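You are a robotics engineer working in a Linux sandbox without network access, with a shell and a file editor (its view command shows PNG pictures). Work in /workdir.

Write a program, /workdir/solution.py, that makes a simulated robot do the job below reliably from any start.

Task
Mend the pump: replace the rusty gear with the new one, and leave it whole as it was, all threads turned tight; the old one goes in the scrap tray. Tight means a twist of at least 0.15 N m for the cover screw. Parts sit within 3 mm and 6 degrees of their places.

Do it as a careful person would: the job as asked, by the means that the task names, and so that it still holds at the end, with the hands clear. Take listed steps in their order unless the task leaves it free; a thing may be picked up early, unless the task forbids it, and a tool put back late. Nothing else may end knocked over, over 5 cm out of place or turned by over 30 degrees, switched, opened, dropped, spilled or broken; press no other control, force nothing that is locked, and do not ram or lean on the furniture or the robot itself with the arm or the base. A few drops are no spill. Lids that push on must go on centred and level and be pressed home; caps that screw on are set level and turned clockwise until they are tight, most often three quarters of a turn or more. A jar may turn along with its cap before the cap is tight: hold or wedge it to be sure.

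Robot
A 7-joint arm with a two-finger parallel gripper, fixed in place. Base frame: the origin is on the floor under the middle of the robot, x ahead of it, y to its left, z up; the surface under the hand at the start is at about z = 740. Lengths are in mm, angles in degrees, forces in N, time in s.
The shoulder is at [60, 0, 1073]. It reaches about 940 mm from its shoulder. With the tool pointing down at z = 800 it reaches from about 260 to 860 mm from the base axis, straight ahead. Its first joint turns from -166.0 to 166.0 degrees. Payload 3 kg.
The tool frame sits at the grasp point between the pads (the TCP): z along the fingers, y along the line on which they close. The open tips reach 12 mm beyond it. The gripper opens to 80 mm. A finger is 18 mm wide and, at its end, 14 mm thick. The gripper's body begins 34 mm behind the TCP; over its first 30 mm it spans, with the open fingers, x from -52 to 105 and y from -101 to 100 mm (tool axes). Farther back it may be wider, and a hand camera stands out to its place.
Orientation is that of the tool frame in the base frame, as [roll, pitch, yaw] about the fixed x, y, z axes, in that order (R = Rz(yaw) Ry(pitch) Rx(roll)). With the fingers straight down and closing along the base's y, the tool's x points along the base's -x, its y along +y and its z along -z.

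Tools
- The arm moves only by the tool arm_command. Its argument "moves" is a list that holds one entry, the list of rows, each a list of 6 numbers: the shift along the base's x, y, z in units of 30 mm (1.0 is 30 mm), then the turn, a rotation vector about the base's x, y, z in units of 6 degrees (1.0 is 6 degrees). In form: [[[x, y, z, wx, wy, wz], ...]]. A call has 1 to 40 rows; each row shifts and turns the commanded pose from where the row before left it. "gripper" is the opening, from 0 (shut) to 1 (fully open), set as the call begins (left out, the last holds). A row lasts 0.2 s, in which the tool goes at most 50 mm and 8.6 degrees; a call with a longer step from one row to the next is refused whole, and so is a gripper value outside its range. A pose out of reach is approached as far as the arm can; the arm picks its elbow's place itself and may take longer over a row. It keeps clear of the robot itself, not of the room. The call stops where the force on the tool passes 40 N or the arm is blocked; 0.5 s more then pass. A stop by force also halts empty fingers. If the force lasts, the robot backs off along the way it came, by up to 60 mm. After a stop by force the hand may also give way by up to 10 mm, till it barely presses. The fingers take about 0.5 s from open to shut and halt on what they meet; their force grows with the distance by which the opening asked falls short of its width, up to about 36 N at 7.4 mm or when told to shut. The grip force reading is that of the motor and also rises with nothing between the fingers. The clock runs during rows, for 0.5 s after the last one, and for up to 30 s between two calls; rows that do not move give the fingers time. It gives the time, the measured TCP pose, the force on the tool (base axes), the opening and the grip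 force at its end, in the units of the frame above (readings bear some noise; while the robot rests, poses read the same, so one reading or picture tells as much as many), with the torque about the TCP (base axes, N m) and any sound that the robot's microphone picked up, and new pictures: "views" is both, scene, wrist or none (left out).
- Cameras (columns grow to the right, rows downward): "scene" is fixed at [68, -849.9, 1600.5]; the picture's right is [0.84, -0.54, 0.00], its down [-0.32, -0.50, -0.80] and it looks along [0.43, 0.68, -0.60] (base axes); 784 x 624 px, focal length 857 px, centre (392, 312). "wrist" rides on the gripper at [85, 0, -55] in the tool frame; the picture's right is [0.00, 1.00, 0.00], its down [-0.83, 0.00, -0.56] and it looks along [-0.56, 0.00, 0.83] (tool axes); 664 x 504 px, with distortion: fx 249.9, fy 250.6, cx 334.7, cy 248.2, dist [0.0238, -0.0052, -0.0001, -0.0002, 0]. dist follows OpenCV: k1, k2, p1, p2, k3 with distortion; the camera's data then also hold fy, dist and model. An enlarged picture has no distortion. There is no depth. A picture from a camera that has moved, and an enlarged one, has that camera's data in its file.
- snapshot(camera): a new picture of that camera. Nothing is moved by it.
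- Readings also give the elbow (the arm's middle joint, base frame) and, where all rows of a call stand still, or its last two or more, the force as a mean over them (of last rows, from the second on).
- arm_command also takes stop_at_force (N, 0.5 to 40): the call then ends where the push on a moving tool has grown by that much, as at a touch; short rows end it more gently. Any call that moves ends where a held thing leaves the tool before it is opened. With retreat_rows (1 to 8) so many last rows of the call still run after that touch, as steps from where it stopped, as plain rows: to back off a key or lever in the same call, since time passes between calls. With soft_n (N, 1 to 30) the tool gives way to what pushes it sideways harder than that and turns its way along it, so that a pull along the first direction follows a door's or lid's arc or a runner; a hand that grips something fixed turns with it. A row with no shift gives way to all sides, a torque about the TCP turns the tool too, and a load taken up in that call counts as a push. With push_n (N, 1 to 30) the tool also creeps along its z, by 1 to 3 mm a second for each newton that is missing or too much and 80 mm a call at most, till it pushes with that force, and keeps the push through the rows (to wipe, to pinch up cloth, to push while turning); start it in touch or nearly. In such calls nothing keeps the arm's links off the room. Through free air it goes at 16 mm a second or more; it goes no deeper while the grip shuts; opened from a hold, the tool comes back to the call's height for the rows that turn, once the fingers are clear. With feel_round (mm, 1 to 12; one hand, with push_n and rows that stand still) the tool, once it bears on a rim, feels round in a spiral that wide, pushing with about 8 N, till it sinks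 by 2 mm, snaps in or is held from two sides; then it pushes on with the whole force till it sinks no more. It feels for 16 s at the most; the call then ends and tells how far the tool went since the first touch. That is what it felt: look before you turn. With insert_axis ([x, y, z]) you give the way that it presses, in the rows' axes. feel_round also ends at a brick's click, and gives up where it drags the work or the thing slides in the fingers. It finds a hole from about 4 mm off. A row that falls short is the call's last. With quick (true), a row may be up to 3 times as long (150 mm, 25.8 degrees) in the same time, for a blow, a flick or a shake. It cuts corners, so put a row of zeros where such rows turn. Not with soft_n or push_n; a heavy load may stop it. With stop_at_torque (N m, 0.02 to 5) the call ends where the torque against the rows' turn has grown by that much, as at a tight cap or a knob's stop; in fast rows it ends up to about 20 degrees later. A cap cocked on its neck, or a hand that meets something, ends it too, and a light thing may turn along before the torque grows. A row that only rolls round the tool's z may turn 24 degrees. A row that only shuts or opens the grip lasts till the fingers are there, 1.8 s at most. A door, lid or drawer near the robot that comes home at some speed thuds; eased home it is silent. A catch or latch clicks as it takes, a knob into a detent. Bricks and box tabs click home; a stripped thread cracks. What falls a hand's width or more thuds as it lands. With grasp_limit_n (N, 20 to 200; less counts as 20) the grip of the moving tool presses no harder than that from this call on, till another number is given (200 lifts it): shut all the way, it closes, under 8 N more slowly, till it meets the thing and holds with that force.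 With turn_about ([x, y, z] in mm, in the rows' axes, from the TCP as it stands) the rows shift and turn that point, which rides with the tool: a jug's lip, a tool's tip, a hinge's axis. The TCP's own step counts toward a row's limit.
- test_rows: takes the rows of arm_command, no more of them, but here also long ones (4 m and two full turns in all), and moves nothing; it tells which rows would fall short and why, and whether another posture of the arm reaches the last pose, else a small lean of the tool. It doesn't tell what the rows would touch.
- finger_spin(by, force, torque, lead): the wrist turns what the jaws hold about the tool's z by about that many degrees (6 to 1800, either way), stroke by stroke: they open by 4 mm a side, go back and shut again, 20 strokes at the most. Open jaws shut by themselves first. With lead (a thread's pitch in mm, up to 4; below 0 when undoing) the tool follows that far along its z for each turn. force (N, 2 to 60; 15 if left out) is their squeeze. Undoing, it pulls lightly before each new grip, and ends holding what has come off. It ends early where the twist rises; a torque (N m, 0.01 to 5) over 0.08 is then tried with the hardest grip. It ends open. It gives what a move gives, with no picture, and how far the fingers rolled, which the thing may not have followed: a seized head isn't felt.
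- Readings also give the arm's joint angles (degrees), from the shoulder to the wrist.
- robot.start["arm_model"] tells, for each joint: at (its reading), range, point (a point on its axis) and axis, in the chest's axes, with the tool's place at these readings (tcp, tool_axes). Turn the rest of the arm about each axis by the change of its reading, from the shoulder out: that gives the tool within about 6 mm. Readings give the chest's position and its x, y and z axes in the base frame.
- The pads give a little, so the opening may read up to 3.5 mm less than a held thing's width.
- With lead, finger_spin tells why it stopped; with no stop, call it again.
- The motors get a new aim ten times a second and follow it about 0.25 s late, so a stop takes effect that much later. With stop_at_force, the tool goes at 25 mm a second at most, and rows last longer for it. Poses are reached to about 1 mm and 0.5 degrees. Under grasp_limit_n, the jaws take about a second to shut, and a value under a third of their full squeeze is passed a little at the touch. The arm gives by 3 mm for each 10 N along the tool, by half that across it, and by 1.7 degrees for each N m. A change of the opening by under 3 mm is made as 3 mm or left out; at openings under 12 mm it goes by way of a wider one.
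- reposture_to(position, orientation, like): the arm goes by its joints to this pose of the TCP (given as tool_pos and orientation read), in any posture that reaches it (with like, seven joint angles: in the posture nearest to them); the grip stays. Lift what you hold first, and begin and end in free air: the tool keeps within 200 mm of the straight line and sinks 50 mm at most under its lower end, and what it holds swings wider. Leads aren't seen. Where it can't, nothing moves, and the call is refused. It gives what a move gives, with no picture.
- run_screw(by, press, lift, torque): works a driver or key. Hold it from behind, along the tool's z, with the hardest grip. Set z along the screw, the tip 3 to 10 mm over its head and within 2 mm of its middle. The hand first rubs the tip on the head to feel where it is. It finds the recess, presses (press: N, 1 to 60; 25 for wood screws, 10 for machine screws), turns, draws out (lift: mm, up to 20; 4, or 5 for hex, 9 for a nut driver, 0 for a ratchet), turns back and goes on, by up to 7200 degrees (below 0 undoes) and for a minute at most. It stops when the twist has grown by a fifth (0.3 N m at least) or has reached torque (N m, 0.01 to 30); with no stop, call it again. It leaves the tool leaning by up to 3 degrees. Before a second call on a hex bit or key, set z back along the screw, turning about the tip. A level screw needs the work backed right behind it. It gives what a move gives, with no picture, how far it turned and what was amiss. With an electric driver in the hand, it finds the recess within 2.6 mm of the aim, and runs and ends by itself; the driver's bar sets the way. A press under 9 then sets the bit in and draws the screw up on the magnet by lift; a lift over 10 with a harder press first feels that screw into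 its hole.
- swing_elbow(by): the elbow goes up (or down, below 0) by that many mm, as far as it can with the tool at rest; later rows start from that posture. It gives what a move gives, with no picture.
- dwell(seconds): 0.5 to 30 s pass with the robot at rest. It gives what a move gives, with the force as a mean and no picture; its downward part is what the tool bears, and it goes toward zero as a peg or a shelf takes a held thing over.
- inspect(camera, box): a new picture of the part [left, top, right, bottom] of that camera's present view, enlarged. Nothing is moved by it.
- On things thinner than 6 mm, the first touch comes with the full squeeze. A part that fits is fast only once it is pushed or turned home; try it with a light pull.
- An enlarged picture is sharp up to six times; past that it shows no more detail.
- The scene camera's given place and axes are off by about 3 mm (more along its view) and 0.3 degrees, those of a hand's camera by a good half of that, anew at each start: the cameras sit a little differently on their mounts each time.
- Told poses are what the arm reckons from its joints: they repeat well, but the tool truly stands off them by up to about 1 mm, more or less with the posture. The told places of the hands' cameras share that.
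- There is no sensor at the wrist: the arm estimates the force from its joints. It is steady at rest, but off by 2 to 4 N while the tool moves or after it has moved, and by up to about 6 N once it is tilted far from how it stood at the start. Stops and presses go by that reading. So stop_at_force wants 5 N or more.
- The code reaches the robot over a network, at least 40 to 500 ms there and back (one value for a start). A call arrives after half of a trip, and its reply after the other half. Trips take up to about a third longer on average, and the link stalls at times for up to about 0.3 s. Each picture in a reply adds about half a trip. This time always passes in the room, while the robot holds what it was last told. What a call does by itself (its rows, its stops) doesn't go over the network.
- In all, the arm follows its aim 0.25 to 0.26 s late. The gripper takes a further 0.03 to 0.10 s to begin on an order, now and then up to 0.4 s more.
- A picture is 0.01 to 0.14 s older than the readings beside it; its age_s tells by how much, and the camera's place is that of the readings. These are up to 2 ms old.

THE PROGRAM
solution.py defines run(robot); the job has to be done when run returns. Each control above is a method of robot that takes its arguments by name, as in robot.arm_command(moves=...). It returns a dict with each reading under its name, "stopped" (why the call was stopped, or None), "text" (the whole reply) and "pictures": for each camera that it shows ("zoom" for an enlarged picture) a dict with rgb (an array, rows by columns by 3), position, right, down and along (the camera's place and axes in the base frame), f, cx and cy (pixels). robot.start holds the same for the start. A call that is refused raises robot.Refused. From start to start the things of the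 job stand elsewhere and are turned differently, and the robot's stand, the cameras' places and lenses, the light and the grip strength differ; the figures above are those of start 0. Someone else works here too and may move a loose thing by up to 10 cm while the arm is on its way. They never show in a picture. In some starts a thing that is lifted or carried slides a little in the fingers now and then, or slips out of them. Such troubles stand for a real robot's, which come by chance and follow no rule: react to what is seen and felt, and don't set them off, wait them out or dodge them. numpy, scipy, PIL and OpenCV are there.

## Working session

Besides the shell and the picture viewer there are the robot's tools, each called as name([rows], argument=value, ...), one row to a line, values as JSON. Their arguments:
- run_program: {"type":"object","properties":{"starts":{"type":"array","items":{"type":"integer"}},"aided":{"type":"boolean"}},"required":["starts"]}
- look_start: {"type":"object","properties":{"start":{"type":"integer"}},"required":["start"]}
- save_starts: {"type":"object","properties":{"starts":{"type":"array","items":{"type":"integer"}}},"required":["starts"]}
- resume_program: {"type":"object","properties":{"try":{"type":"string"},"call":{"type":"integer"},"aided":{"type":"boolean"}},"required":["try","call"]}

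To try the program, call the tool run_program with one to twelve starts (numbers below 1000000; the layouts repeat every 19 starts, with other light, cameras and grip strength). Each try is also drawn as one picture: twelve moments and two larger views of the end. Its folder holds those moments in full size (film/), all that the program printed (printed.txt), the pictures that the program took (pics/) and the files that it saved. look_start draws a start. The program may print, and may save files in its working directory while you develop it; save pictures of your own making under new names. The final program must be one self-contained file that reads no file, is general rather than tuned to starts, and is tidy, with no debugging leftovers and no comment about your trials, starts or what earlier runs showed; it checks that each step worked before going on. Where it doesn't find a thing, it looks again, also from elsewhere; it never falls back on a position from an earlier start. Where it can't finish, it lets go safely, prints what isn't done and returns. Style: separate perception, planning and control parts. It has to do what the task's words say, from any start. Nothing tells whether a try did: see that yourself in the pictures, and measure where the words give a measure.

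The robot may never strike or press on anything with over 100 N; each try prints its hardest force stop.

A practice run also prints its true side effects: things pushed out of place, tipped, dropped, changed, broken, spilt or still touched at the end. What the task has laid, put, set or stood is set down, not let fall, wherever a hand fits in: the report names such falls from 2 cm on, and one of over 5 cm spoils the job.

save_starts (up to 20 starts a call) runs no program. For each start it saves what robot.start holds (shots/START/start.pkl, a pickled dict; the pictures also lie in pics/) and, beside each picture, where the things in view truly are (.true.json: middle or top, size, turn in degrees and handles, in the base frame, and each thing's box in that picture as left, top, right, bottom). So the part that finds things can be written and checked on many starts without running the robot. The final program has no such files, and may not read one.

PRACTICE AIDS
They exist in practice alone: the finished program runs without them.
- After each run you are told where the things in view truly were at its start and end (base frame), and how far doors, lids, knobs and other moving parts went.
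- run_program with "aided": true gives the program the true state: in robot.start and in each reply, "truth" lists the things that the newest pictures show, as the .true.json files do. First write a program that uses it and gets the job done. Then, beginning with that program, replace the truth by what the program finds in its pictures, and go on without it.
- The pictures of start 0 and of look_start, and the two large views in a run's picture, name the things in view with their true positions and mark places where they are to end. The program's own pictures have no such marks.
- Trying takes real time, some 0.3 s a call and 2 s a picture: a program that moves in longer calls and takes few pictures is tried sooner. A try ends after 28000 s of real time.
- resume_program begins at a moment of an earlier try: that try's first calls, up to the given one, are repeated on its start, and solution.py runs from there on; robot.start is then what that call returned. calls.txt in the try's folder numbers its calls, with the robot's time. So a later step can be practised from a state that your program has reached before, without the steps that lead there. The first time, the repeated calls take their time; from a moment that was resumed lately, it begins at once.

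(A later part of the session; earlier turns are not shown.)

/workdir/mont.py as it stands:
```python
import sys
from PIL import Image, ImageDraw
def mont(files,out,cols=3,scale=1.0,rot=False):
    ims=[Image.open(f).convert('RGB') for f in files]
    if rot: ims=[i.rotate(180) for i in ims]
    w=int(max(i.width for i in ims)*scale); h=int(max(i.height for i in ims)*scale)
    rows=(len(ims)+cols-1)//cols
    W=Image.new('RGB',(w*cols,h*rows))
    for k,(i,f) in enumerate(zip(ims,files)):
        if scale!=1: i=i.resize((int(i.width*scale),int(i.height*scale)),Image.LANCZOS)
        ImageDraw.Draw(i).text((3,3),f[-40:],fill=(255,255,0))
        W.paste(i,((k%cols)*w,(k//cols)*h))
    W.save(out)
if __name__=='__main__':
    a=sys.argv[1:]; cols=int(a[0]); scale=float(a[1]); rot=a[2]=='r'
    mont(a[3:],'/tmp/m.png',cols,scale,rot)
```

run_program(starts=[19,20,21,22,23,24,25,26,27,28,29,30], aided=true)

```text
start 19: the program ran to its end; ended at 55 s after 37 calls; force stops 0; side effects: none; picture: runs/007_start19/film.png
truly, at the start (base frame, mm): drive gear middle [608.0, 65.0, 795.0], turned -90.0 degrees; new gear middle [559.0, -94.0, 764.0], turned 97.0 degrees; pump cover middle [608.0, 50.0, 800.0], turned -90.0 degrees; cover screw middle [589.0, 89.0, 801.0], turned -90.0 degrees; cover screw middle [627.0, 89.0, 801.0], turned -90.0 degrees; cover screw middle [589.0, 11.0, 801.0], turned -90.0 degrees; cover screw middle [627.0, 11.0, 801.0], turned -90.0 degrees; pump scrap top [538.0, -220.0, 744.0], turned -90.0 degrees; scrap tray middle [538.0, -220.0, 752.0], turned -90.0 degrees
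truly, at the end (base frame, mm): drive gear middle [608.0, 65.0, 795.0], turned -90.0 degrees; new gear middle [600.0, -56.0, 760.0], turned -26.0 degrees; pump cover middle [608.0, 50.0, 800.0], turned -90.0 degrees; cover screw middle [589.0, 89.0, 801.0], turned -90.0 degrees; cover screw middle [627.0, 89.0, 801.0], turned -90.0 degrees; cover screw middle [589.0, 11.0, 801.0], turned -90.0 degrees; cover screw middle [627.0, 11.0, 801.0], turned -90.0 degrees; pump scrap top [538.0, -220.0, 744.0], turned -90.0 degrees; scrap tray middle [538.0, -220.0, 752.0], turned -90.0 degrees; leaflet middle [945.0, -8.0, 873.0], turned -93.0 degrees
moved [0. 0. 0.]
moved [0. 0. 0.]
grip 4.9 gf 28.7 gap 11.5 ([0.0, 0.0, -22.0], 98.0, 0)  []
lift 6.3 gf 28.3 gap 11.5 ([0.0, 0.0, -22.0], 98.0, 0)  []
 carry 8.1 gf 28.9 gap 11.5 ([0.0, 0.0, -23.0], 98.0, 0)  []
 carry 10.1 gf 29.8 gap 11.5 ([0.0, -0.0, -22.0], 98.0, 0)  []
 carry 12.5 gf 28.7 gap 11.5 ([0.0, 0.0, -22.0], 98.0, 0)  []
 carry 15.1 gf 29.2 gap 11.5 ([0.0, 0.0, -22.0], 98.0, 0)  []
low 16.4 gf 29.2 gap 11.5 ([0.0, -0.0, -22.0], 98.0, 0)  []
set 18.0 gf 29.0 gap 11.5 ([0.0, 0.0, -22.0], 98.0, 0) stopped in row 4: the force on the tool changed by as much as was asked; the commanded pose now lies on the row's line, as far along as the tool got []
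left 20.0 gf 0.0 gap 32.5 ([0.0, 2.0, -86.0], 98.0, 0)  []
moved [0. 0. 0.]
moved [0. 0. 0.]
grip 24.1 gf 29.3 gap 11.5 ([0.0, -0.0, -22.0], 99.0, 0)  []
lift 25.5 gf 29.5 gap 11.5 ([0.0, 0.0, -23.0], 99.0, 0)  []
 carry 27.3 gf 28.8 gap 11.5 ([0.0, 0.0, -22.0], 99.0, 0)  []
 carry 29.3 gf 29.1 gap 11.5 ([0.0, 0.0, -22.0], 99.0, 0)  []
 carry 31.7 gf 28.8 gap 11.5 ([1.0, 1.0, -22.0], 99.0, 0)  []
 carry 34.3 gf 29.1 gap 11.5 ([0.0, -0.0, -22.0], 99.0, 0)  []
low 35.7 gf 29.5 gap 11.5 ([0.0, 0.0, -22.0], 99.0, 0)  []
set 37.6 gf 28.6 gap 11.5 ([-0.0, -0.0, -22.0], 99.0, 0) stopped in row 4: the force on the tool changed by as much as was asked; the commanded pose now lies on the row's line, as far along as the tool got []
left 39.6 gf 0.0 gap 31.4 ([0.0, -1.0, -86.0], 99.0, 0)  []
moved [0. 0. 0.]
moved [0. 0. 0.]
grip 43.6 gf 28.9 gap 11.5 ([0.0, -0.0, -22.0], 99.0, 1)  []
lift 45.0 gf 28.5 gap 11.5 ([1.0, -0.0, -22.0], 99.0, 0)  []
 carry 46.8 gf 28.5 gap 11.5 ([1.0, 0.0, -22.0], 99.0, 0)  []
 carry 48.8 gf 28.9 gap 11.5 ([1.0, -0.0, -22.0], 99.0, 0)  []
 carry 51.1 gf 29.4 gap 11.5 ([1.0, 0.0, -22.0], 99.0, 0)  []
 carry 53.6 gf 22.4 gap 0.0 ([22.0, 32.0, -111.0], 101.0, 1) stopped in row 10: the held thing left the tool; the commanded pose is now the measured one []
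lost 55.2 gf 22.4 gap 0.0 ([44.0, 26.0, -119.0], -4.0, 46)  []
{'name': 'new gear', 'centre': [602.0, -66.0, 760.0], 'size': [35.0, 35.0, 48.0], 'yaw': -4.0, 'tilt': 46, 'foot_top_z': [731.0, 790.0]}

start 20: the program ran to its end; ended at 59 s after 39 calls; force stops 0; side effects: none; picture: runs/007_start20/film.png
truly, at the start (base frame, mm): drive gear middle [349.0, 582.0, 795.0], turned -45.0 degrees; new gear middle [378.0, 445.0, 764.0], turned -81.0 degrees; pump cover middle [359.0, 571.0, 800.0], turned -45.0 degrees; cover screw middle [318.0, 585.0, 801.0], turned -45.0 degrees; cover screw middle [345.0, 612.0, 801.0], turned -45.0 degrees; cover screw middle [373.0, 530.0, 801.0], turned -45.0 degrees; cover screw middle [400.0, 557.0, 801.0], turned -45.0 degrees; pump scrap top [501.0, 331.0, 744.0], turned -45.0 degrees; yellow hex key middle [69.0, 791.0, 805.0], turned -45.0 degrees; scrap tray middle [501.0, 331.0, 752.0], turned -45.0 degrees
truly, at the end (base frame, mm): drive gear middle [349.0, 582.0, 795.0], turned -45.0 degrees; new gear middle [378.0, 444.0, 764.0], turned -81.0 degrees; pump cover middle [359.0, 571.0, 800.0], turned -45.0 degrees; cover screw middle [318.0, 585.0, 801.0], turned -45.0 degrees; cover screw middle [345.0, 612.0, 801.0], turned -45.0 degrees; cover screw middle [373.0, 530.0, 801.0], turned -45.0 degrees; cover screw middle [400.0, 557.0, 801.0], turned -45.0 degrees; pump scrap top [501.0, 331.0, 744.0], turned -45.0 degrees; scrap tray middle [501.0, 331.0, 752.0], turned -45.0 degrees; leaflet middle [637.0, 739.0, 873.0], turned -40.0 degrees
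moved [0. 0. 0.]
moved [0. 0. 0.]
grip 5.5 gf 33.6 gap 11.5 ([0.0, 0.0, -22.0], -81.0, 1)  []
lift 6.9 gf 34.0 gap 11.5 ([-0.0, 1.0, -22.0], -81.0, 1)  []
 carry 8.3 gf 34.5 gap 11.5 ([0.0, -0.0, -22.0], -81.0, 0)  []
 carry 10.6 gf 33.9 gap 11.5 ([-0.0, 1.0, -22.0], -81.0, 0)  []
 carry 13.1 gf 34.3 gap 11.5 ([-0.0, 1.0, -22.0], -81.0, 0)  []
 carry 15.5 gf 34.1 gap 11.5 ([-0.0, -0.0, -22.0], -81.0, 1)  []
low 16.9 gf 34.3 gap 11.5 ([0.0, 0.0, -22.0], -81.0, 0)  []
set 18.4 gf 33.8 gap 11.5 ([-0.0, 0.0, -22.0], -81.0, 0)  []
left 20.5 gf 0.2 gap 32.4 ([0.0, 1.0, -85.0], -81.0, 0)  []
moved [0. 0. 0.]
moved [0. 0. 0.]
grip 24.7 gf 33.6 gap 11.5 ([0.0, 0.0, -22.0], -81.0, 1)  []
lift 26.1 gf 34.2 gap 11.5 ([-1.0, 0.0, -23.0], -81.0, 1)  []
 carry 27.6 gf 33.7 gap 11.5 ([-0.0, 0.0, -22.0], -81.0, 1)  []
 carry 29.6 gf 33.7 gap 11.5 ([-0.0, 0.0, -22.0], -81.0, 1)  []
 carry 32.1 gf 33.7 gap 11.5 ([-0.0, 0.0, -22.0], -81.0, 1)  []
 carry 34.5 gf 34.1 gap 11.5 ([0.0, 1.0, -22.0], -81.0, 1)  []
low 36.0 gf 33.7 gap 11.5 ([-0.0, 1.0, -23.0], -81.0, 1)  []
set 37.6 gf 34.3 gap 11.5 ([0.0, 1.0, -22.0], -81.0, 1) stopped in row 4: the force on the tool changed by as much as was asked; the commanded pose now lies on the row's line, as far along as the tool got []
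left 39.7 gf 0.1 gap 32.4 ([0.0, 1.0, -86.0], -81.0, 0)  []
moved [0. 0. 0.]
moved [0. 0. 0.]
grip 44.0 gf 34.0 gap 11.5 ([-0.0, 0.0, -22.0], -81.0, 0)  []
lift 45.4 gf 34.2 gap 11.5 ([-1.0, -1.0, -22.0], -81.0, 0)  []
 carry 46.9 gf 33.9 gap 11.5 ([-0.0, 0.0, -22.0], -81.0, 0)  []
 carry 48.9 gf 34.0 gap 11.5 ([-0.0, -1.0, -22.0], -81.0, 0)  []
 carry 51.4 gf 34.2 gap 11.5 ([-1.0, -0.0, -22.0], -81.0, 0)  []
 carry 53.9 gf 34.1 gap 11.5 ([-1.0, -0.0, -22.0], -81.0, 0)  []
low 55.3 gf 33.8 gap 11.5 ([-0.0, -1.0, -22.0], -81.0, 0)  []
set 56.8 gf 34.1 gap 11.5 ([-0.0, -0.0, -22.0], -81.0, 0)  []
left 59.0 gf 0.2 gap 32.4 ([-1.0, -0.0, -85.0], -81.0, 0)  []

start 21: the program ran to its end; ended at 62 s after 39 calls; force stops 0; side effects: none; picture: runs/007_start21/film.png
truly, at the start (base frame, mm): drive gear middle [419.0, 582.0, 795.0], turned -45.0 degrees; new gear middle [483.0, 670.0, 764.0], turned -92.0 degrees; pump cover middle [430.0, 571.0, 800.0], turned -45.0 degrees; cover screw middle [389.0, 585.0, 801.0], turned -45.0 degrees; cover screw middle [416.0, 612.0, 801.0], turned -45.0 degrees; cover screw middle [444.0, 530.0, 801.0], turned -45.0 degrees; cover screw middle [471.0, 557.0, 801.0], turned -45.0 degrees; pump scrap top [461.0, 426.0, 744.0], turned -145.0 degrees; scrap tray middle [461.0, 426.0, 752.0], turned -145.0 degrees
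truly, at the end (base frame, mm): drive gear middle [419.0, 582.0, 795.0], turned -45.0 degrees; new gear middle [483.0, 670.0, 764.0], turned -93.0 degrees; pump cover middle [430.0, 571.0, 800.0], turned -45.0 degrees; cover screw middle [389.0, 585.0, 801.0], turned -45.0 degrees; cover screw middle [416.0, 612.0, 801.0], turned -45.0 degrees; cover screw middle [444.0, 530.0, 801.0], turned -45.0 degrees; cover screw middle [471.0, 557.0, 801.0], turned -45.0 degrees; pump scrap top [461.0, 426.0, 744.0], turned -145.0 degrees; leaflet middle [698.0, 747.0, 873.0], turned -39.0 degrees; die spring middle [384.0, 893.0, 765.0], turned -39.0 degrees; scrap tray middle [461.0, 426.0, 752.0], turned -145.0 degrees
moved [0. 0. 0.]
moved [0. 0. 0.]
grip 6.1 gf 40.0 gap 11.2 ([-0.0, 0.0, -22.0], -92.0, 1)  []
lift 7.6 gf 40.3 gap 11.2 ([0.0, -1.0, -22.0], -92.0, 1)  []
 carry 10.1 gf 40.0 gap 11.2 ([0.0, -0.0, -22.0], -92.0, 1)  []
 carry 12.2 gf 39.9 gap 11.2 ([-0.0, -0.0, -23.0], -92.0, 0)  []
 carry 14.8 gf 39.6 gap 11.2 ([0.0, -0.0, -22.0], -92.0, 0)  []
 carry 16.1 gf 40.3 gap 11.2 ([0.0, -0.0, -22.0], -92.0, 0)  []
low 17.6 gf 39.8 gap 11.2 ([0.0, -0.0, -22.0], -92.0, 0)  []
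set 19.1 gf 40.0 gap 11.2 ([-0.0, -0.0, -22.0], -92.0, 0)  []
left 21.8 gf 0.0 gap 32.2 ([0.0, -0.0, -85.0], -92.0, 0)  []
moved [0. 0. 0.]
moved [0. 0. 0.]
grip 26.2 gf 39.7 gap 11.2 ([0.0, 0.0, -22.0], -92.0, 0)  []
lift 27.7 gf 39.6 gap 11.2 ([0.0, 0.0, -22.0], -92.0, 0)  []
 carry 30.0 gf 40.1 gap 11.2 ([0.0, 0.0, -22.0], -92.0, 0)  []
 carry 32.1 gf 40.5 gap 11.2 ([0.0, -0.0, -22.0], -92.0, 0)  []
 carry 34.8 gf 40.2 gap 11.2 ([0.0, 0.0, -21.0], -92.0, 0)  []
 carry 36.1 gf 40.0 gap 11.2 ([0.0, 0.0, -22.0], -92.0, 0)  []
low 37.6 gf 39.9 gap 11.2 ([-0.0, 0.0, -22.0], -92.0, 0)  []
set 39.1 gf 39.9 gap 11.2 ([-0.0, 0.0, -22.0], -92.0, 0)  []
left 41.8 gf 0.0 gap 32.2 ([-0.0, 0.0, -85.0], -92.0, 0)  []
moved [0. 0. 0.]
moved [0. 0. 0.]
grip 46.3 gf 40.2 gap 11.2 ([-0.0, 0.0, -22.0], -92.0, 0)  []
lift 47.8 gf 40.0 gap 11.2 ([0.0, 0.0, -22.0], -92.0, 0)  []
 carry 50.2 gf 39.8 gap 11.2 ([0.0, 0.0, -22.0], -92.0, 0)  []
 carry 52.3 gf 40.3 gap 11.2 ([1.0, 0.0, -22.0], -92.0, 0)  []
 carry 54.9 gf 39.5 gap 11.2 ([0.0, 0.0, -22.0], -92.0, 0)  []
 carry 56.2 gf 39.9 gap 11.2 ([-0.0, -0.0, -22.0], -92.0, 0)  []
low 57.7 gf 40.0 gap 11.2 ([0.0, -0.0, -22.0], -92.0, 0)  []
set 59.2 gf 40.2 gap 11.2 ([-0.0, -0.0, -22.0], -92.0, 0)  []
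left 61.4 gf 0.0 gap 32.2 ([0.0, 0.0, -85.0], -93.0, 0)  []

start 22: the program ran to its end; ended at 12 s after 8 calls; force stops 0; side effects: none; picture: runs/007_start22/film.png
truly, at the start (base frame, mm): drive gear middle [419.0, 441.0, 795.0], turned -45.0 degrees; new gear middle [539.0, 429.0, 764.0], turned 62.0 degrees; pump cover middle [430.0, 430.0, 800.0], turned -45.0 degrees; cover screw middle [389.0, 444.0, 801.0], turned -45.0 degrees; cover screw middle [416.0, 471.0, 801.0], turned -45.0 degrees; cover screw middle [444.0, 389.0, 801.0], turned -45.0 degrees; cover screw middle [471.0, 416.0, 801.0], turned -45.0 degrees; pump scrap top [529.0, 280.0, 744.0], turned -133.0 degrees; scrap tray middle [529.0, 280.0, 752.0], turned -133.0 degrees; leaflet middle [632.0, 548.0, 873.0], turned -46.0 degrees
truly, at the end (base frame, mm): drive gear middle [419.0, 441.0, 795.0], turned -45.0 degrees; new gear middle [539.0, 429.0, 764.0], turned 54.0 degrees; pump cover middle [430.0, 430.0, 800.0], turned -45.0 degrees; cover screw middle [389.0, 444.0, 801.0], turned -45.0 degrees; cover screw middle [416.0, 471.0, 801.0], turned -45.0 degrees; cover screw middle [444.0, 389.0, 801.0], turned -45.0 degrees; cover screw middle [471.0, 416.0, 801.0], turned -45.0 degrees; pump scrap top [529.0, 280.0, 744.0], turned -133.0 degrees; scrap tray middle [529.0, 280.0, 752.0], turned -133.0 degrees; leaflet middle [632.0, 548.0, 873.0], turned -46.0 degrees; die spring middle [384.0, 752.0, 765.0], turned -39.0 degrees
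moved [0. 0. 0.]
moved [0. 0. 0.]
grip 6.1 gf 30.7 gap 11.4 ([-0.0, -1.0, -22.0], 62.0, 0)  []
lift 7.6 gf 22.9 gap 0.0 ([0.0, 1.0, -94.0], 54.0, 0) stopped in row 4: the held thing left the tool; the commanded pose is now the measured one []
 carry 9.8 gf 22.4 gap 0.0 ([180.0, 70.0, -116.0], 54.0, 0)  []
lost 11.7 gf 22.3 gap 0.0 ([180.0, 70.0, -116.0], 54.0, 0)  []
{'name': 'new gear', 'centre': [539.0, 429.0, 764.0], 'size': [35.0, 35.0, 48.0], 'yaw': 54.0, 'tilt': 0, 'foot_top_z': [740.0, 788.0]}

start 23: the program ran to its end; ended at 32 s after 21 calls; force stops 0; side effects: none; picture: runs/007_start23/film.png
truly, at the start (base frame, mm): drive gear middle [419.0, 653.0, 795.0], turned -45.0 degrees; new gear middle [394.0, 568.0, 764.0], turned -4.0 degrees; pump cover middle [430.0, 642.0, 800.0], turned -45.0 degrees; cover screw middle [389.0, 656.0, 801.0], turned -45.0 degrees; cover screw middle [416.0, 683.0, 801.0], turned -45.0 degrees; cover screw middle [444.0, 601.0, 801.0], turned -45.0 degrees; cover screw middle [471.0, 628.0, 801.0], turned -45.0 degrees; pump scrap top [550.0, 491.0, 744.0], turned 150.0 degrees
truly, at the end (base frame, mm): drive gear middle [419.0, 653.0, 795.0], turned -45.0 degrees; new gear middle [428.0, 484.0, 764.0], turned -7.0 degrees; pump cover middle [430.0, 642.0, 800.0], turned -45.0 degrees; cover screw middle [389.0, 656.0, 801.0], turned -45.0 degrees; cover screw middle [416.0, 683.0, 801.0], turned -45.0 degrees; cover screw middle [444.0, 601.0, 801.0], turned -45.0 degrees; cover screw middle [471.0, 628.0, 801.0], turned -45.0 degrees; pump scrap top [550.0, 491.0, 744.0], turned 150.0 degrees; scrap tray middle [550.0, 491.0, 752.0], turned 150.0 degrees; leaflet middle [687.0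, 784.0, 873.0], turned -31.0 degrees
moved [0. 0. 0.]
moved [0. 0. 0.]
grip 7.8 gf 35.1 gap 11.2 ([-1.0, -1.0, -23.0], -4.0, 1)  []
lift 9.2 gf 35.0 gap 11.2 ([-1.0, 1.0, -23.0], -4.0, 1)  []
 carry 10.3 gf 34.7 gap 11.2 ([-0.0, 0.0, -23.0], -4.0, 1)  []
 carry 12.3 gf 34.9 gap 11.2 ([-0.0, 1.0, -23.0], -4.0, 1)  []
 carry 14.6 gf 35.3 gap 11.2 ([-0.0, -0.0, -23.0], -4.0, 1)  []
 carry 17.1 gf 34.5 gap 11.2 ([-1.0, -0.0, -23.0], -7.0, 1)  []
low 18.6 gf 34.6 gap 11.2 ([0.0, -0.0, -23.0], -7.0, 1)  []
set 20.1 gf 34.8 gap 11.2 ([0.0, 0.0, -23.0], -7.0, 1)  []
left 22.1 gf 0.0 gap 32.3 ([1.0, 0.0, -86.0], -7.0, 0)  []
moved [0. 0. 0.]
moved [0. 0. 0.]
grip 26.7 gf 24.9 gap 0.0 ([-34.0, 84.0, -23.0], -7.0, 0)  []
lift 28.2 gf 25.4 gap 0.0 ([-33.0, 85.0, -117.0], -7.0, 0)  []
 carry 29.6 gf 24.8 gap 0.0 ([35.0, -3.0, -116.0], -7.0, 0)  []
lost 31.3 gf 25.1 gap 0.0 ([35.0, -3.0, -117.0], -7.0, 0)  []
{'name': 'new gear', 'centre': [428.0, 484.0, 764.0], 'size': [35.0, 35.0, 48.0], 'yaw': -7.0, 'tilt': 0, 'foot_top_z': [740.0, 788.0]}

start 24: the program ran to its end; ended at 18 s after 11 calls; force stops 0; side effects: none; picture: runs/007_start24/film.png
truly, at the start (base frame, mm): drive gear middle [419.0, 511.0, 795.0], turned -45.0 degrees; new gear middle [576.0, 521.0, 764.0], turned 9.0 degrees; pump cover middle [430.0, 501.0, 800.0], turned -45.0 degrees; cover screw middle [389.0, 515.0, 801.0], turned -45.0 degrees; cover screw middle [416.0, 542.0, 801.0], turned -45.0 degrees; cover screw middle [444.0, 460.0, 801.0], turned -45.0 degrees; cover screw middle [471.0, 486.0, 801.0], turned -45.0 degrees; pump scrap top [533.0, 355.0, 744.0], turned -134.0 degrees; scrap tray middle [533.0, 355.0, 752.0], turned -134.0 degrees
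truly, at the end (base frame, mm): drive gear middle [419.0, 511.0, 795.0], turned -45.0 degrees; new gear middle [639.0, 543.0, 757.0], turned 137.0 degrees; pump cover middle [430.0, 501.0, 800.0], turned -45.0 degrees; cover screw middle [389.0, 515.0, 801.0], turned -45.0 degrees; cover screw middle [416.0, 542.0, 801.0], turned -45.0 degrees; cover screw middle [444.0, 460.0, 801.0], turned -45.0 degrees; cover screw middle [471.0, 486.0, 801.0], turned -45.0 degrees; pump scrap top [533.0, 355.0, 744.0], turned -134.0 degrees; scrap tray middle [533.0, 355.0, 752.0], turned -134.0 degrees; die spring middle [384.0, 822.0, 765.0], turned -39.0 degrees; leaflet middle [729.0, 649.0, 873.0], turned -57.0 degrees
moved [0. 0. 0.]
moved [66. 15. -7.]
grip 11.4 gf 24.0 gap 0.0 ([6.0, -2.0, -30.0], -43.0, 90)  []
lift 13.0 gf 24.0 gap 0.0 ([-3.0, 7.0, -123.0], 137.0, 90)  []
 carry 16.1 gf 23.7 gap 0.0 ([280.0, 112.0, -123.0], 137.0, 90)  []
lost 17.9 gf 24.0 gap 0.0 ([280.0, 112.0, -123.0], 137.0, 90)  []
{'name': 'new gear', 'centre': [639.0, 543.0, 757.0], 'size': [35.0, 35.0, 48.0], 'yaw': 137.0, 'tilt': 90, 'foot_top_z': [735.0, 780.0]}

start 25: the program ran to its end; ended at 59 s after 39 calls; force stops 0; side effects: none; picture: runs/007_start25/film.png
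truly, at the start (base frame, mm): drive gear middle [349.0, 582.0, 795.0], turned -45.0 degrees; new gear middle [432.0, 421.0, 764.0], turned -54.0 degrees; pump cover middle [359.0, 571.0, 800.0], turned -45.0 degrees; cover screw middle [318.0, 585.0, 801.0], turned -45.0 degrees; cover screw middle [345.0, 612.0, 801.0], turned -45.0 degrees; cover screw middle [373.0, 530.0, 801.0], turned -45.0 degrees; cover screw middle [400.0, 557.0, 801.0], turned -45.0 degrees; pump scrap top [501.0, 331.0, 744.0], turned -45.0 degrees; scrap tray middle [501.0, 331.0, 752.0], turned -45.0 degrees
truly, at the end (base frame, mm): drive gear middle [349.0, 582.0, 795.0], turned -45.0 degrees; new gear middle [431.0, 418.0, 764.0], turned -55.0 degrees; pump cover middle [359.0, 571.0, 800.0], turned -45.0 degrees; cover screw middle [318.0, 585.0, 801.0], turned -45.0 degrees; cover screw middle [373.0, 530.0, 801.0], turned -45.0 degrees; cover screw middle [400.0, 557.0, 801.0], turned -45.0 degrees; pump scrap top [501.0, 331.0, 744.0], turned -45.0 degrees; scrap tray middle [501.0, 331.0, 752.0], turned -45.0 degrees; leaflet middle [591.0, 689.0, 873.0], turned -43.0 degrees
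moved [0. 0. 0.]
moved [0. 0. 0.]
grip 5.0 gf 38.1 gap 11.5 ([-0.0, -0.0, -22.0], -54.0, 1)  []
lift 6.3 gf 38.2 gap 11.5 ([0.0, -1.0, -22.0], -54.0, 1)  []
 carry 8.1 gf 38.2 gap 11.5 ([-0.0, -0.0, -22.0], -54.0, 0)  []
 carry 10.1 gf 38.3 gap 11.5 ([-0.0, -0.0, -22.0], -55.0, 1)  []
 carry 12.4 gf 37.7 gap 11.5 ([0.0, -0.0, -22.0], -54.0, 1)  []
 carry 15.2 gf 37.6 gap 11.5 ([0.0, 0.0, -23.0], -54.0, 1)  []
low 16.6 gf 37.6 gap 11.5 ([0.0, -0.0, -23.0], -54.0, 1)  []
set 18.2 gf 37.9 gap 11.5 ([-1.0, -0.0, -22.0], -54.0, 0) stopped in row 4: the force on the tool changed by as much as was asked; the commanded pose now lies on the row's line, as far along as the tool got []
left 20.2 gf 0.1 gap 32.4 ([1.0, -1.0, -86.0], -54.0, 0)  []
moved [0. 0. 0.]
moved [0. 0. 0.]
grip 24.1 gf 38.0 gap 11.5 ([-0.0, -0.0, -22.0], -54.0, 0)  []
lift 25.5 gf 38.2 gap 11.5 ([-1.0, -1.0, -23.0], -55.0, 0)  []
 carry 27.2 gf 38.0 gap 11.5 ([-0.0, -1.0, -22.0], -54.0, 0)  []
 carry 29.2 gf 37.8 gap 11.5 ([-1.0, -0.0, -22.0], -55.0, 0)  []
 carry 31.6 gf 37.9 gap 11.5 ([-0.0, -1.0, -22.0], -55.0, 0)  []
 carry 34.4 gf 38.1 gap 11.5 ([-1.0, -0.0, -23.0], -55.0, 0)  []
low 35.9 gf 38.0 gap 11.5 ([-1.0, 0.0, -22.0], -55.0, 0)  []
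set 37.5 gf 37.7 gap 11.5 ([-1.0, -0.0, -22.0], -55.0, 0) stopped in row 4: the force on the tool changed by as much as was asked; the commanded pose now lies on the row's line, as far along as the tool got []
left 39.6 gf 0.0 gap 32.4 ([-1.0, -1.0, -86.0], -55.0, 0)  []
moved [0. 0. 0.]
moved [0. 0. 0.]
grip 43.5 gf 37.7 gap 11.5 ([-0.0, 0.0, -22.0], -55.0, 0)  []
lift 44.9 gf 37.7 gap 11.5 ([-0.0, 1.0, -22.0], -55.0, 0)  []
 carry 46.7 gf 37.9 gap 11.5 ([0.0, 0.0, -22.0], -55.0, 0)  []
 carry 48.6 gf 38.1 gap 11.5 ([-0.0, -0.0, -22.0], -55.0, 0)  []
 carry 51.0 gf 37.9 gap 11.5 ([0.0, 0.0, -22.0], -55.0, 0)  []
 carry 53.8 gf 38.1 gap 11.5 ([1.0, 0.0, -22.0], -55.0, 0)  []
low 55.5 gf 37.8 gap 11.5 ([0.0, 0.0, -22.0], -55.0, 0)  []
set 57.1 gf 38.2 gap 11.5 ([0.0, -0.0, -22.0], -55.0, 0) stopped in row 4: the force on the tool changed by as much as was asked; the commanded pose now lies on the row's line, as far along as the tool got []
left 59.1 gf 0.1 gap 32.4 ([0.0, 0.0, -86.0], -55.0, 0)  []

start 26: the program ran to its end; ended at 62 s after 39 calls; force stops 0; side effects: none; picture: runs/007_start26/film.png
truly, at the start (base frame, mm): drive gear middle [455.0, 547.0, 795.0], turned -45.0 degrees; new gear middle [631.0, 531.0, 764.0], turned 10.0 degrees; pump cover middle [465.0, 536.0, 800.0], turned -45.0 degrees; cover screw middle [424.0, 550.0, 801.0], turned -45.0 degrees; cover screw middle [451.0, 577.0, 801.0], turned -45.0 degrees; cover screw middle [479.0, 495.0, 801.0], turned -45.0 degrees; cover screw middle [506.0, 522.0, 801.0], turned -45.0 degrees; pump scrap top [569.0, 382.0, 744.0], turned 115.0 degrees; yellow hex key middle [175.0, 755.0, 805.0], turned -45.0 degrees
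truly, at the end (base frame, mm): drive gear middle [455.0, 547.0, 795.0], turned -45.0 degrees; new gear middle [633.0, 530.0, 764.0], turned 10.0 degrees; pump cover middle [465.0, 536.0, 800.0], turned -45.0 degrees; cover screw middle [424.0, 550.0, 801.0], turned -45.0 degrees; cover screw middle [451.0, 577.0, 801.0], turned -45.0 degrees; cover screw middle [479.0, 495.0, 801.0], turned -45.0 degrees; cover screw middle [506.0, 522.0, 801.0], turned -45.0 degrees; pump scrap top [569.0, 382.0, 744.0], turned 115.0 degrees; scrap tray middle [569.0, 382.0, 752.0], turned 115.0 degrees; leaflet middle [686.0, 767.0, 873.0], turned -47.0 degrees
moved [0. 0. 0.]
moved [0. 0. 0.]
grip 6.5 gf 30.7 gap 11.6 ([-0.0, -0.0, -22.0], 10.0, 0)  []
lift 7.9 gf 30.9 gap 11.6 ([0.0, 0.0, -22.0], 10.0, 0)  []
 carry 10.3 gf 31.0 gap 11.6 ([0.0, -1.0, -22.0], 10.0, 0)  []
 carry 12.4 gf 31.0 gap 11.6 ([0.0, 0.0, -23.0], 10.0, 0)  []
 carry 14.9 gf 30.9 gap 11.6 ([0.0, 0.0, -22.0], 10.0, 0)  []
 carry 17.1 gf 31.0 gap 11.6 ([-0.0, 0.0, -23.0], 10.0, 0)  []
low 18.5 gf 30.9 gap 11.6 ([0.0, 0.0, -22.0], 10.0, 0)  []
set 19.9 gf 30.8 gap 11.6 ([0.0, 0.0, -22.0], 10.0, 0)  []
left 22.1 gf 0.2 gap 32.3 ([0.0, 0.0, -86.0], 10.0, 0)  []
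moved [0. 0. 0.]
moved [0. 0. 0.]
grip 26.4 gf 30.9 gap 11.6 ([0.0, -0.0, -22.0], 10.0, 1)  []
lift 27.8 gf 31.2 gap 11.6 ([-1.0, -0.0, -23.0], 10.0, 0)  []
 carry 30.2 gf 31.3 gap 11.6 ([-0.0, -1.0, -22.0], 10.0, 0)  []
 carry 32.2 gf 30.9 gap 11.6 ([0.0, 0.0, -22.0], 10.0, 0)  []
 carry 34.6 gf 31.3 gap 11.6 ([-1.0, -1.0, -22.0], 10.0, 0)  []
 carry 36.9 gf 30.9 gap 11.6 ([0.0, 0.0, -22.0], 10.0, 0)  []
low 38.3 gf 31.3 gap 11.6 ([-0.0, -0.0, -22.0], 10.0, 0)  []
set 39.9 gf 30.9 gap 11.6 ([-1.0, -0.0, -22.0], 10.0, 0) stopped in row 4: the force on the tool changed by as much as was asked; the commanded pose now lies on the row's line, as far along as the tool got []
left 42.1 gf 0.1 gap 32.3 ([1.0, -1.0, -86.0], 10.0, 0)  []
moved [0. 0. 0.]
moved [0. 0. 0.]
grip 46.2 gf 31.3 gap 11.6 ([0.0, 0.0, -22.0], 10.0, 0)  []
lift 47.6 gf 30.5 gap 11.6 ([0.0, 0.0, -22.0], 10.0, 0)  []
 carry 50.0 gf 30.6 gap 11.6 ([0.0, 0.0, -22.0], 10.0, 0)  []
 carry 52.2 gf 31.4 gap 11.6 ([-0.0, 1.0, -22.0], 10.0, 0)  []
 carry 54.6 gf 31.4 gap 11.6 ([0.0, 0.0, -21.0], 10.0, 0)  []
 carry 56.9 gf 31.8 gap 11.6 ([0.0, 0.0, -21.0], 10.0, 0)  []
low 58.3 gf 30.8 gap 11.6 ([0.0, -0.0, -22.0], 10.0, 0)  []
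set 59.8 gf 30.9 gap 11.6 ([0.0, 0.0, -22.0], 10.0, 0) stopped in row 4: the force on the tool changed by as much as was asked; the commanded pose now lies on the row's line, as far along as the tool got []
left 61.9 gf 0.0 gap 32.3 ([-0.0, 0.0, -85.0], 10.0, 0)  []

start 27: the program ran to its end; ended at 23 s after 13 calls; force stops 1, the hardest at 42 N; side effects: none; picture: runs/007_start27/film.png
truly, at the start (base frame, mm): drive gear middle [490.0, 582.0, 795.0], turned -45.0 degrees; new gear middle [526.0, 651.0, 764.0], turned -19.0 degrees; pump cover middle [501.0, 571.0, 800.0], turned -45.0 degrees; cover screw middle [460.0, 585.0, 801.0], turned -45.0 degrees; cover screw middle [486.0, 612.0, 801.0], turned -45.0 degrees; cover screw middle [515.0, 530.0, 801.0], turned -45.0 degrees; cover screw middle [542.0, 557.0, 801.0], turned -45.0 degrees; pump scrap top [609.0, 418.0, 744.0], turned 166.0 degrees; scrap tray middle [609.0, 418.0, 752.0], turned 166.0 degrees
truly, at the end (base frame, mm): drive gear middle [490.0, 582.0, 795.0], turned -45.0 degrees; new gear middle [647.0, 625.0, 757.0], turned -32.0 degrees; pump cover middle [501.0, 571.0, 800.0], turned -45.0 degrees; cover screw middle [460.0, 585.0, 801.0], turned -45.0 degrees; cover screw middle [486.0, 612.0, 801.0], turned -45.0 degrees; cover screw middle [515.0, 530.0, 801.0], turned -45.0 degrees; cover screw middle [542.0, 557.0, 801.0], turned -45.0 degrees; pump scrap top [609.0, 418.0, 744.0], turned 166.0 degrees; leaflet middle [744.0, 717.0, 873.0], turned -48.0 degrees; die spring middle [455.0, 893.0, 765.0], turned -39.0 degrees; scrap tray middle [609.0, 418.0, 752.0], turned 166.0 degrees; yellow hex key middle [211.0, 791.0, 805.0], turned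 -45.0 degrees
moved [0. 0. 0.]
moved [0. 0. 0.]
grip 6.7 gf 33.0 gap 11.5 ([0.0, 1.0, -22.0], -19.0, 0)  []
lift 8.3 gf 33.4 gap 11.5 ([1.0, 0.0, -22.0], -19.0, 0)  []
 carry 10.6 gf 32.6 gap 11.5 ([0.0, 0.0, -22.0], -19.0, 0)  []
 carry 12.8 gf 33.3 gap 11.5 ([0.0, -0.0, -21.0], -19.0, 0)  []
 carry 15.2 gf 33.1 gap 11.5 ([-0.0, -0.0, -22.0], -19.0, 0)  []
 carry 16.8 gf 33.4 gap 11.5 ([0.0, 0.0, -22.0], -19.0, 0)  []
low 18.4 gf 33.0 gap 11.5 ([-1.0, -1.0, -21.0], -19.0, 3)  []
set 19.7 gf 33.3 gap 11.5 ([-1.0, -1.0, -21.0], -18.0, 5) stopped in row 3: the force on the tool passed its limit at 42 N (the readings are from after the stop); the commanded pose is now the measured one []
left 22.9 gf 0.0 gap 32.4 ([122.0, -25.0, -92.0], -32.0, 90)  []

start 28: the program ran to its end; ended at 72 s after 39 calls; force stops 0; side effects: none; picture: runs/007_start28/film.png
truly, at the start (base frame, mm): drive gear middle [419.0, 441.0, 795.0], turned -45.0 degrees; new gear middle [719.0, 327.0, 764.0], turned -25.0 degrees; pump cover middle [430.0, 430.0, 800.0], turned -45.0 degrees; cover screw middle [389.0, 444.0, 801.0], turned -45.0 degrees; cover screw middle [416.0, 471.0, 801.0], turned -45.0 degrees; cover screw middle [444.0, 389.0, 801.0], turned -45.0 degrees; cover screw middle [471.0, 416.0, 801.0], turned -45.0 degrees; pump scrap top [571.0, 190.0, 744.0], turned -45.0 degrees; yellow hex key middle [140.0, 649.0, 805.0], turned -45.0 degrees
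truly, at the end (base frame, mm): drive gear middle [419.0, 441.0, 795.0], turned -45.0 degrees; new gear middle [717.0, 328.0, 764.0], turned -26.0 degrees; pump cover middle [430.0, 430.0, 800.0], turned -45.0 degrees; cover screw middle [389.0, 444.0, 801.0], turned -45.0 degrees; cover screw middle [416.0, 471.0, 801.0], turned -45.0 degrees; cover screw middle [444.0, 389.0, 801.0], turned -45.0 degrees; cover screw middle [471.0, 416.0, 801.0], turned -45.0 degrees; pump scrap top [571.0, 190.0, 744.0], turned -45.0 degrees; scrap tray middle [571.0, 190.0, 752.0], turned -45.0 degrees; leaflet middle [649.0, 637.0, 873.0], turned -33.0 degrees
moved [0. 0. 0.]
moved [0. 0. 0.]
grip 7.3 gf 42.9 gap 11.2 ([0.0, 0.0, -23.0], -25.0, 1)  []
lift 8.9 gf 43.2 gap 11.2 ([0.0, 0.0, -23.0], -25.0, 0)  []
 carry 12.2 gf 43.4 gap 11.2 ([-0.0, -0.0, -22.0], -25.0, 0)  []
 carry 14.4 gf 42.8 gap 11.2 ([0.0, -0.0, -22.0], -25.0, 0)  []
 carry 17.0 gf 43.5 gap 11.2 ([0.0, 0.0, -22.0], -25.0, 1)  []
 carry 20.3 gf 43.3 gap 11.2 ([0.0, 0.0, -23.0], -25.0, 0)  []
low 21.9 gf 43.5 gap 11.2 ([-0.0, 0.0, -23.0], -25.0, 0)  []
set 23.5 gf 42.7 gap 11.2 ([0.0, -1.0, -22.0], -25.0, 0)  []
left 25.8 gf 0.0 gap 32.2 ([0.0, -1.0, -86.0], -25.0, 0)  []
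moved [0. 0. 0.]
moved [0. 0. 0.]
grip 30.4 gf 44.0 gap 11.2 ([1.0, 1.0, -23.0], -25.0, 1)  []
lift 32.0 gf 43.0 gap 11.2 ([0.0, 0.0, -22.0], -25.0, 1)  []
 carry 35.4 gf 43.0 gap 11.2 ([0.0, -0.0, -22.0], -25.0, 1)  []
 carry 37.5 gf 43.0 gap 11.2 ([-0.0, 0.0, -23.0], -25.0, 0)  []
 carry 40.1 gf 42.5 gap 11.2 ([0.0, -0.0, -23.0], -25.0, 0)  []
 carry 43.4 gf 43.1 gap 11.2 ([0.0, -0.0, -23.0], -25.0, 0)  []
low 45.0 gf 43.3 gap 11.2 ([0.0, 0.0, -23.0], -25.0, 0)  []
set 46.6 gf 42.5 gap 11.2 ([-0.0, 0.0, -22.0], -25.0, 0)  []
left 48.9 gf 0.1 gap 32.2 ([-1.0, 1.0, -86.0], -25.0, 0)  []
moved [0. 0. 0.]
moved [0. 0. 0.]
grip 53.8 gf 43.7 gap 11.2 ([0.0, -0.0, -22.0], -25.0, 1)  []
lift 55.3 gf 42.6 gap 11.2 ([-0.0, -0.0, -23.0], -25.0, 1)  []
 carry 58.6 gf 43.0 gap 11.2 ([0.0, 0.0, -22.0], -25.0, 1)  []
 carry 60.7 gf 43.1 gap 11.2 ([0.0, 0.0, -22.0], -25.0, 0)  []
 carry 63.4 gf 42.5 gap 11.2 ([0.0, 0.0, -22.0], -25.0, 1)  []
 carry 66.7 gf 43.3 gap 11.2 ([0.0, -0.0, -23.0], -25.0, 0)  []
low 68.3 gf 43.4 gap 11.2 ([0.0, -0.0, -23.0], -26.0, 0)  []
set 69.8 gf 43.2 gap 11.2 ([-0.0, -0.0, -23.0], -26.0, 0)  []
left 72.3 gf 0.1 gap 32.2 ([-0.0, -1.0, -87.0], -26.0, 0)  []

start 29: the program ran to its end; ended at 70 s after 39 calls; force stops 0; side effects: none; picture: runs/007_start29/film.png
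truly, at the start (base frame, mm): drive gear middle [384.0, 617.0, 795.0], turned -45.0 degrees; new gear middle [331.0, 520.0, 764.0], turned -131.0 degrees; pump cover middle [395.0, 607.0, 800.0], turned -45.0 degrees; cover screw middle [354.0, 621.0, 801.0], turned -45.0 degrees; cover screw middle [380.0, 648.0, 801.0], turned -45.0 degrees; cover screw middle [409.0, 566.0, 801.0], turned -45.0 degrees; cover screw middle [436.0, 593.0, 801.0], turned -45.0 degrees; pump scrap top [529.0, 443.0, 744.0], turned -137.0 degrees; yellow hex key middle [105.0, 826.0, 805.0], turned -45.0 degrees
truly, at the end (base frame, mm): drive gear middle [384.0, 617.0, 795.0], turned -45.0 degrees; new gear middle [353.0, 470.0, 764.0], turned -130.0 degrees; pump cover middle [395.0, 607.0, 800.0], turned -45.0 degrees; cover screw middle [354.0, 621.0, 801.0], turned -45.0 degrees; cover screw middle [380.0, 648.0, 801.0], turned -45.0 degrees; cover screw middle [409.0, 566.0, 801.0], turned -45.0 degrees; cover screw middle [436.0, 593.0, 801.0], turned -45.0 degrees; pump scrap top [529.0, 443.0, 744.0], turned -137.0 degrees; scrap tray middle [529.0, 443.0, 752.0], turned -137.0 degrees; leaflet middle [607.0, 790.0, 873.0], turned -61.0 degrees; yellow hex key middle [105.0, 826.0, 805.0], turned -45.0 degrees
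moved [0. 0. 0.]
moved [0. 0. 0.]
grip 7.9 gf 41.9 gap 11.2 ([-0.0, 0.0, -22.0], -131.0, 0)  []
lift 9.6 gf 42.1 gap 11.2 ([0.0, 0.0, -22.0], -131.0, 0)  []
 carry 10.7 gf 41.6 gap 11.2 ([-0.0, 1.0, -22.0], -131.0, 0)  []
 carry 12.9 gf 42.0 gap 11.2 ([-0.0, 1.0, -22.0], -130.0, 0)  []
 carry 15.7 gf 42.0 gap 11.2 ([0.0, 0.0, -22.0], -131.0, 0)  []
 carry 18.7 gf 41.4 gap 11.2 ([0.0, 1.0, -22.0], -131.0, 0)  []
low 20.4 gf 41.5 gap 11.2 ([-0.0, 0.0, -22.0], -130.0, 0)  []
set 22.3 gf 41.8 gap 11.2 ([-0.0, 0.0, -22.0], -130.0, 0) stopped in row 4: the force on the tool changed by as much as was asked; the commanded pose now lies on the row's line, as far along as the tool got []
left 24.8 gf 0.1 gap 32.3 ([8.0, -16.0, -86.0], -130.0, 0)  []
moved [0. 0. 0.]
moved [0. 0. 0.]
grip 29.9 gf 41.3 gap 11.2 ([1.0, 0.0, -22.0], -130.0, 0)  []
lift 31.5 gf 42.1 gap 11.2 ([0.0, 1.0, -23.0], -130.0, 0)  []
 carry 32.8 gf 42.4 gap 11.2 ([1.0, 2.0, -22.0], -130.0, 0)  []
 carry 35.2 gf 42.0 gap 11.2 ([1.0, 1.0, -23.0], -130.0, 0)  []
 carry 38.1 gf 41.9 gap 11.2 ([1.0, 1.0, -23.0], -130.0, 0)  []
 carry 41.2 gf 41.9 gap 11.2 ([0.0, 1.0, -22.0], -130.0, 0)  []
low 42.8 gf 42.2 gap 11.2 ([1.0, 1.0, -22.0], -130.0, 0)  []
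set 44.8 gf 41.6 gap 11.2 ([1.0, 1.0, -22.0], -130.0, 0) stopped in row 4: the force on the tool changed by as much as was asked; the commanded pose now lies on the row's line, as far along as the tool got []
left 47.3 gf 0.0 gap 32.3 ([8.0, -15.0, -86.0], -130.0, 0)  []
moved [0. 0. 0.]
moved [0. 0. 0.]
grip 52.5 gf 42.0 gap 11.2 ([-0.0, 0.0, -22.0], -130.0, 0)  []
lift 54.1 gf 41.9 gap 11.2 ([-1.0, 0.0, -23.0], -130.0, 0)  []
 carry 55.6 gf 41.8 gap 11.2 ([0.0, 0.0, -22.0], -130.0, 0)  []
 carry 57.9 gf 41.8 gap 11.2 ([-0.0, -0.0, -22.0], -130.0, 0)  []
 carry 60.7 gf 42.1 gap 11.2 ([0.0, 0.0, -22.0], -130.0, 0)  []
 carry 63.7 gf 42.1 gap 11.2 ([-1.0, 0.0, -22.0], -130.0, 0)  []
low 65.4 gf 42.2 gap 11.2 ([-1.0, 1.0, -23.0], -130.0, 0)  []
set 67.0 gf 42.2 gap 11.2 ([-0.0, 0.0, -22.0], -130.0, 0)  []
left 70.0 gf 0.1 gap 32.3 ([1.0, 1.0, -86.0], -130.0, 0)  []

start 30: the program ran to its end; ended at 34 s after 21 calls; force stops 0; side effects: none; picture: runs/007_start30/film.png
truly, at the start (base frame, mm): drive gear middle [278.0, 582.0, 795.0], turned -45.0 degrees; new gear middle [351.0, 655.0, 764.0], turned -37.0 degrees; pump cover middle [289.0, 571.0, 800.0], turned -45.0 degrees; cover screw middle [247.0, 585.0, 801.0], turned -45.0 degrees; cover screw middle [274.0, 612.0, 801.0], turned -45.0 degrees; cover screw middle [303.0, 530.0, 801.0], turned -45.0 degrees; cover screw middle [330.0, 557.0, 801.0], turned -45.0 degrees; pump scrap top [386.0, 410.0, 744.0], turned 176.0 degrees; scrap tray middle [386.0, 410.0, 752.0], turned 176.0 degrees
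truly, at the end (base frame, mm): drive gear middle [278.0, 582.0, 795.0], turned -45.0 degrees; new gear middle [351.0, 656.0, 764.0], turned -36.0 degrees; pump cover middle [289.0, 571.0, 800.0], turned -45.0 degrees; cover screw middle [247.0, 585.0, 801.0], turned -45.0 degrees; cover screw middle [274.0, 612.0, 801.0], turned -45.0 degrees; cover screw middle [303.0, 530.0, 801.0], turned -45.0 degrees; cover screw middle [330.0, 557.0, 801.0], turned -45.0 degrees; pump scrap top [386.0, 410.0, 744.0], turned 176.0 degrees; scrap tray middle [386.0, 410.0, 752.0], turned 176.0 degrees; yellow hex key middle [-1.0, 791.0, 805.0], turned -45.0 degrees; die spring middle [243.0, 893.0, 765.0], turned -39.0 degrees; leaflet middle [581.0, 700.0, 873.0], turned -39.0 degrees
moved [0. 0. 0.]
moved [0. 0. 0.]
grip 6.6 gf 31.1 gap 11.5 ([-0.0, -0.0, -21.0], -37.0, 1)  []
lift 8.2 gf 31.5 gap 11.5 ([0.0, 0.0, -22.0], -37.0, 0)  []
 carry 10.6 gf 31.3 gap 11.5 ([0.0, 0.0, -22.0], -37.0, 0)  []
 carry 12.8 gf 31.4 gap 11.5 ([0.0, 0.0, -22.0], -37.0, 0)  []
 carry 15.4 gf 30.9 gap 11.5 ([-0.0, -0.0, -22.0], -37.0, 0)  []
 carry 16.8 gf 30.7 gap 11.5 ([0.0, 0.0, -21.0], -37.0, 0)  []
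low 18.5 gf 31.1 gap 11.5 ([-0.0, 0.0, -22.0], -37.0, 0)  []
set 20.1 gf 30.9 gap 11.5 ([-0.0, -1.0, -21.0], -37.0, 0)  []
left 23.1 gf 0.0 gap 32.6 ([-0.0, 1.0, -85.0], -37.0, 0)  []
moved [0. 0. 0.]
moved [0. 0. 0.]
grip 28.0 gf 30.8 gap 11.5 ([1.0, 0.0, -22.0], -37.0, 0)  []
lift 29.4 gf 21.3 gap 0.0 ([1.0, 2.0, -93.0], -36.0, 2) stopped in row 4: the held thing left the tool; the commanded pose is now the measured one []
 carry 31.6 gf 21.6 gap 0.0 ([133.0, 156.0, -116.0], -36.0, 0)  []
lost 33.4 gf 21.7 gap 0.0 ([133.0, 156.0, -116.0], -36.0, 0)  []
{'name': 'new gear', 'centre': [351.0, 656.0, 764.0], 'size': [35.0, 35.0, 48.0], 'yaw': -36.0, 'tilt': 0, 'foot_top_z': [740.0, 788.0]}
```

View /workdir/runs/007_start24/film.png

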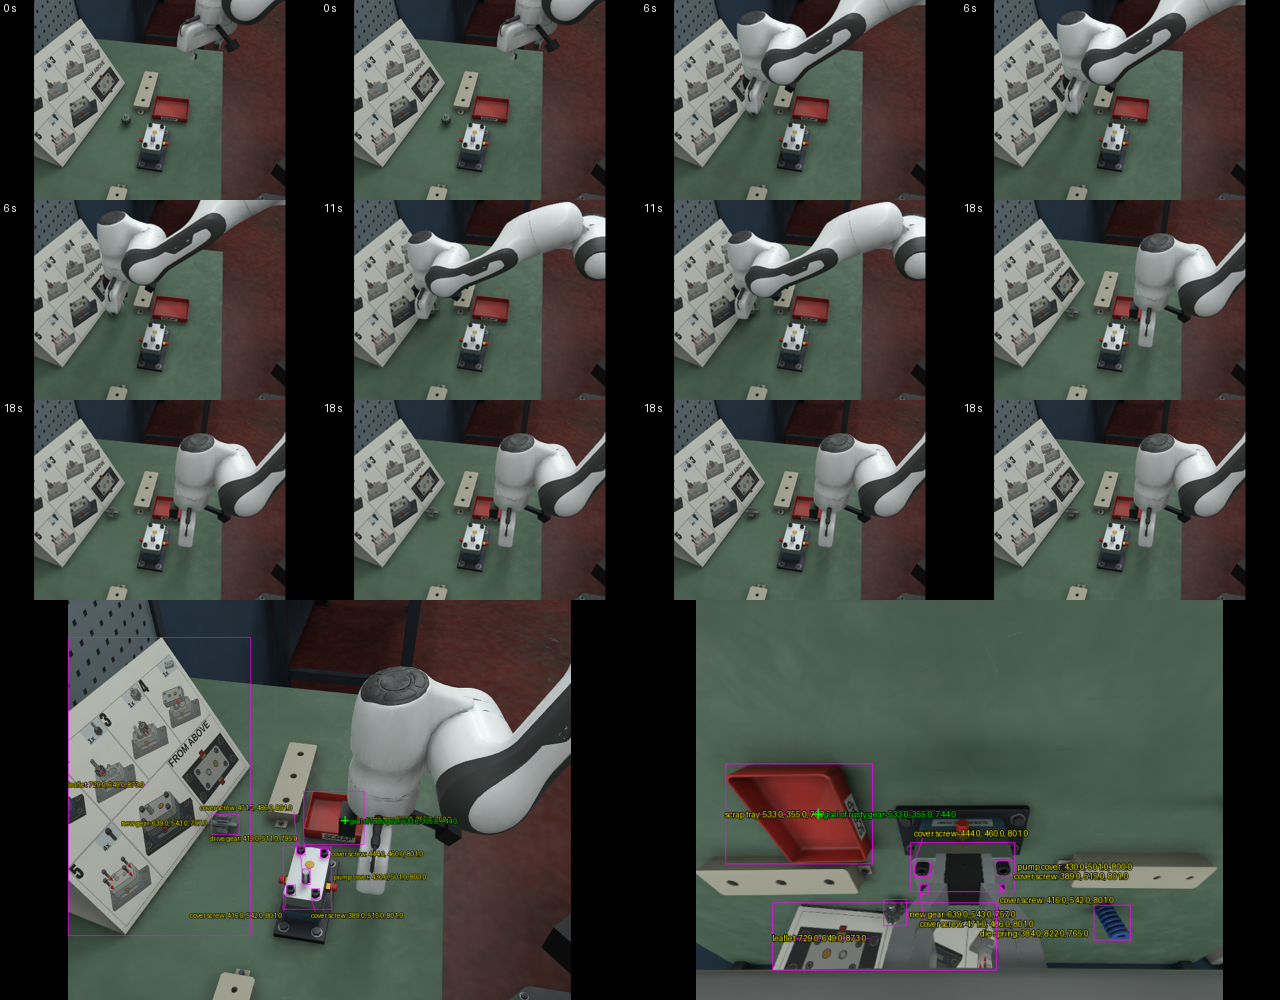

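```bash
cd /workdir; cat runs/007_start24/calls.txt; ls runs/007_start24/film runs/007_start19/pics; python3 mont.py 2 1 n runs/007_start19/pics/*wrist.png runs/007_start24/pics/*wrist.png
```

```text
1 2.9 s arm_command
2 4.3 s arm_command
3 6.3 s arm_command
4 7.5 s arm_command
5 8.9 s arm_command
6 10.2 s arm_command
7 11.4 s arm_command
8 13.0 s arm_command
9 16.1 s arm_command
10 17.9 s dwell
11 18.2 s snapshot
runs/007_start19/pics:
000_scene.json
000_scene.png
000_wrist.json
000_wrist.png
001_wrist.json
001_wrist.png
046_wrist.json
046_wrist.png

runs/007_start24/film:
00_0s.png
01_0s.png
02_6s.png
03_6s.png
04_6s.png
05_11s.png
06_11s.png
07_18s.png
08_18s.png
09_18s.png
10_18s.png
11_18s.png
```

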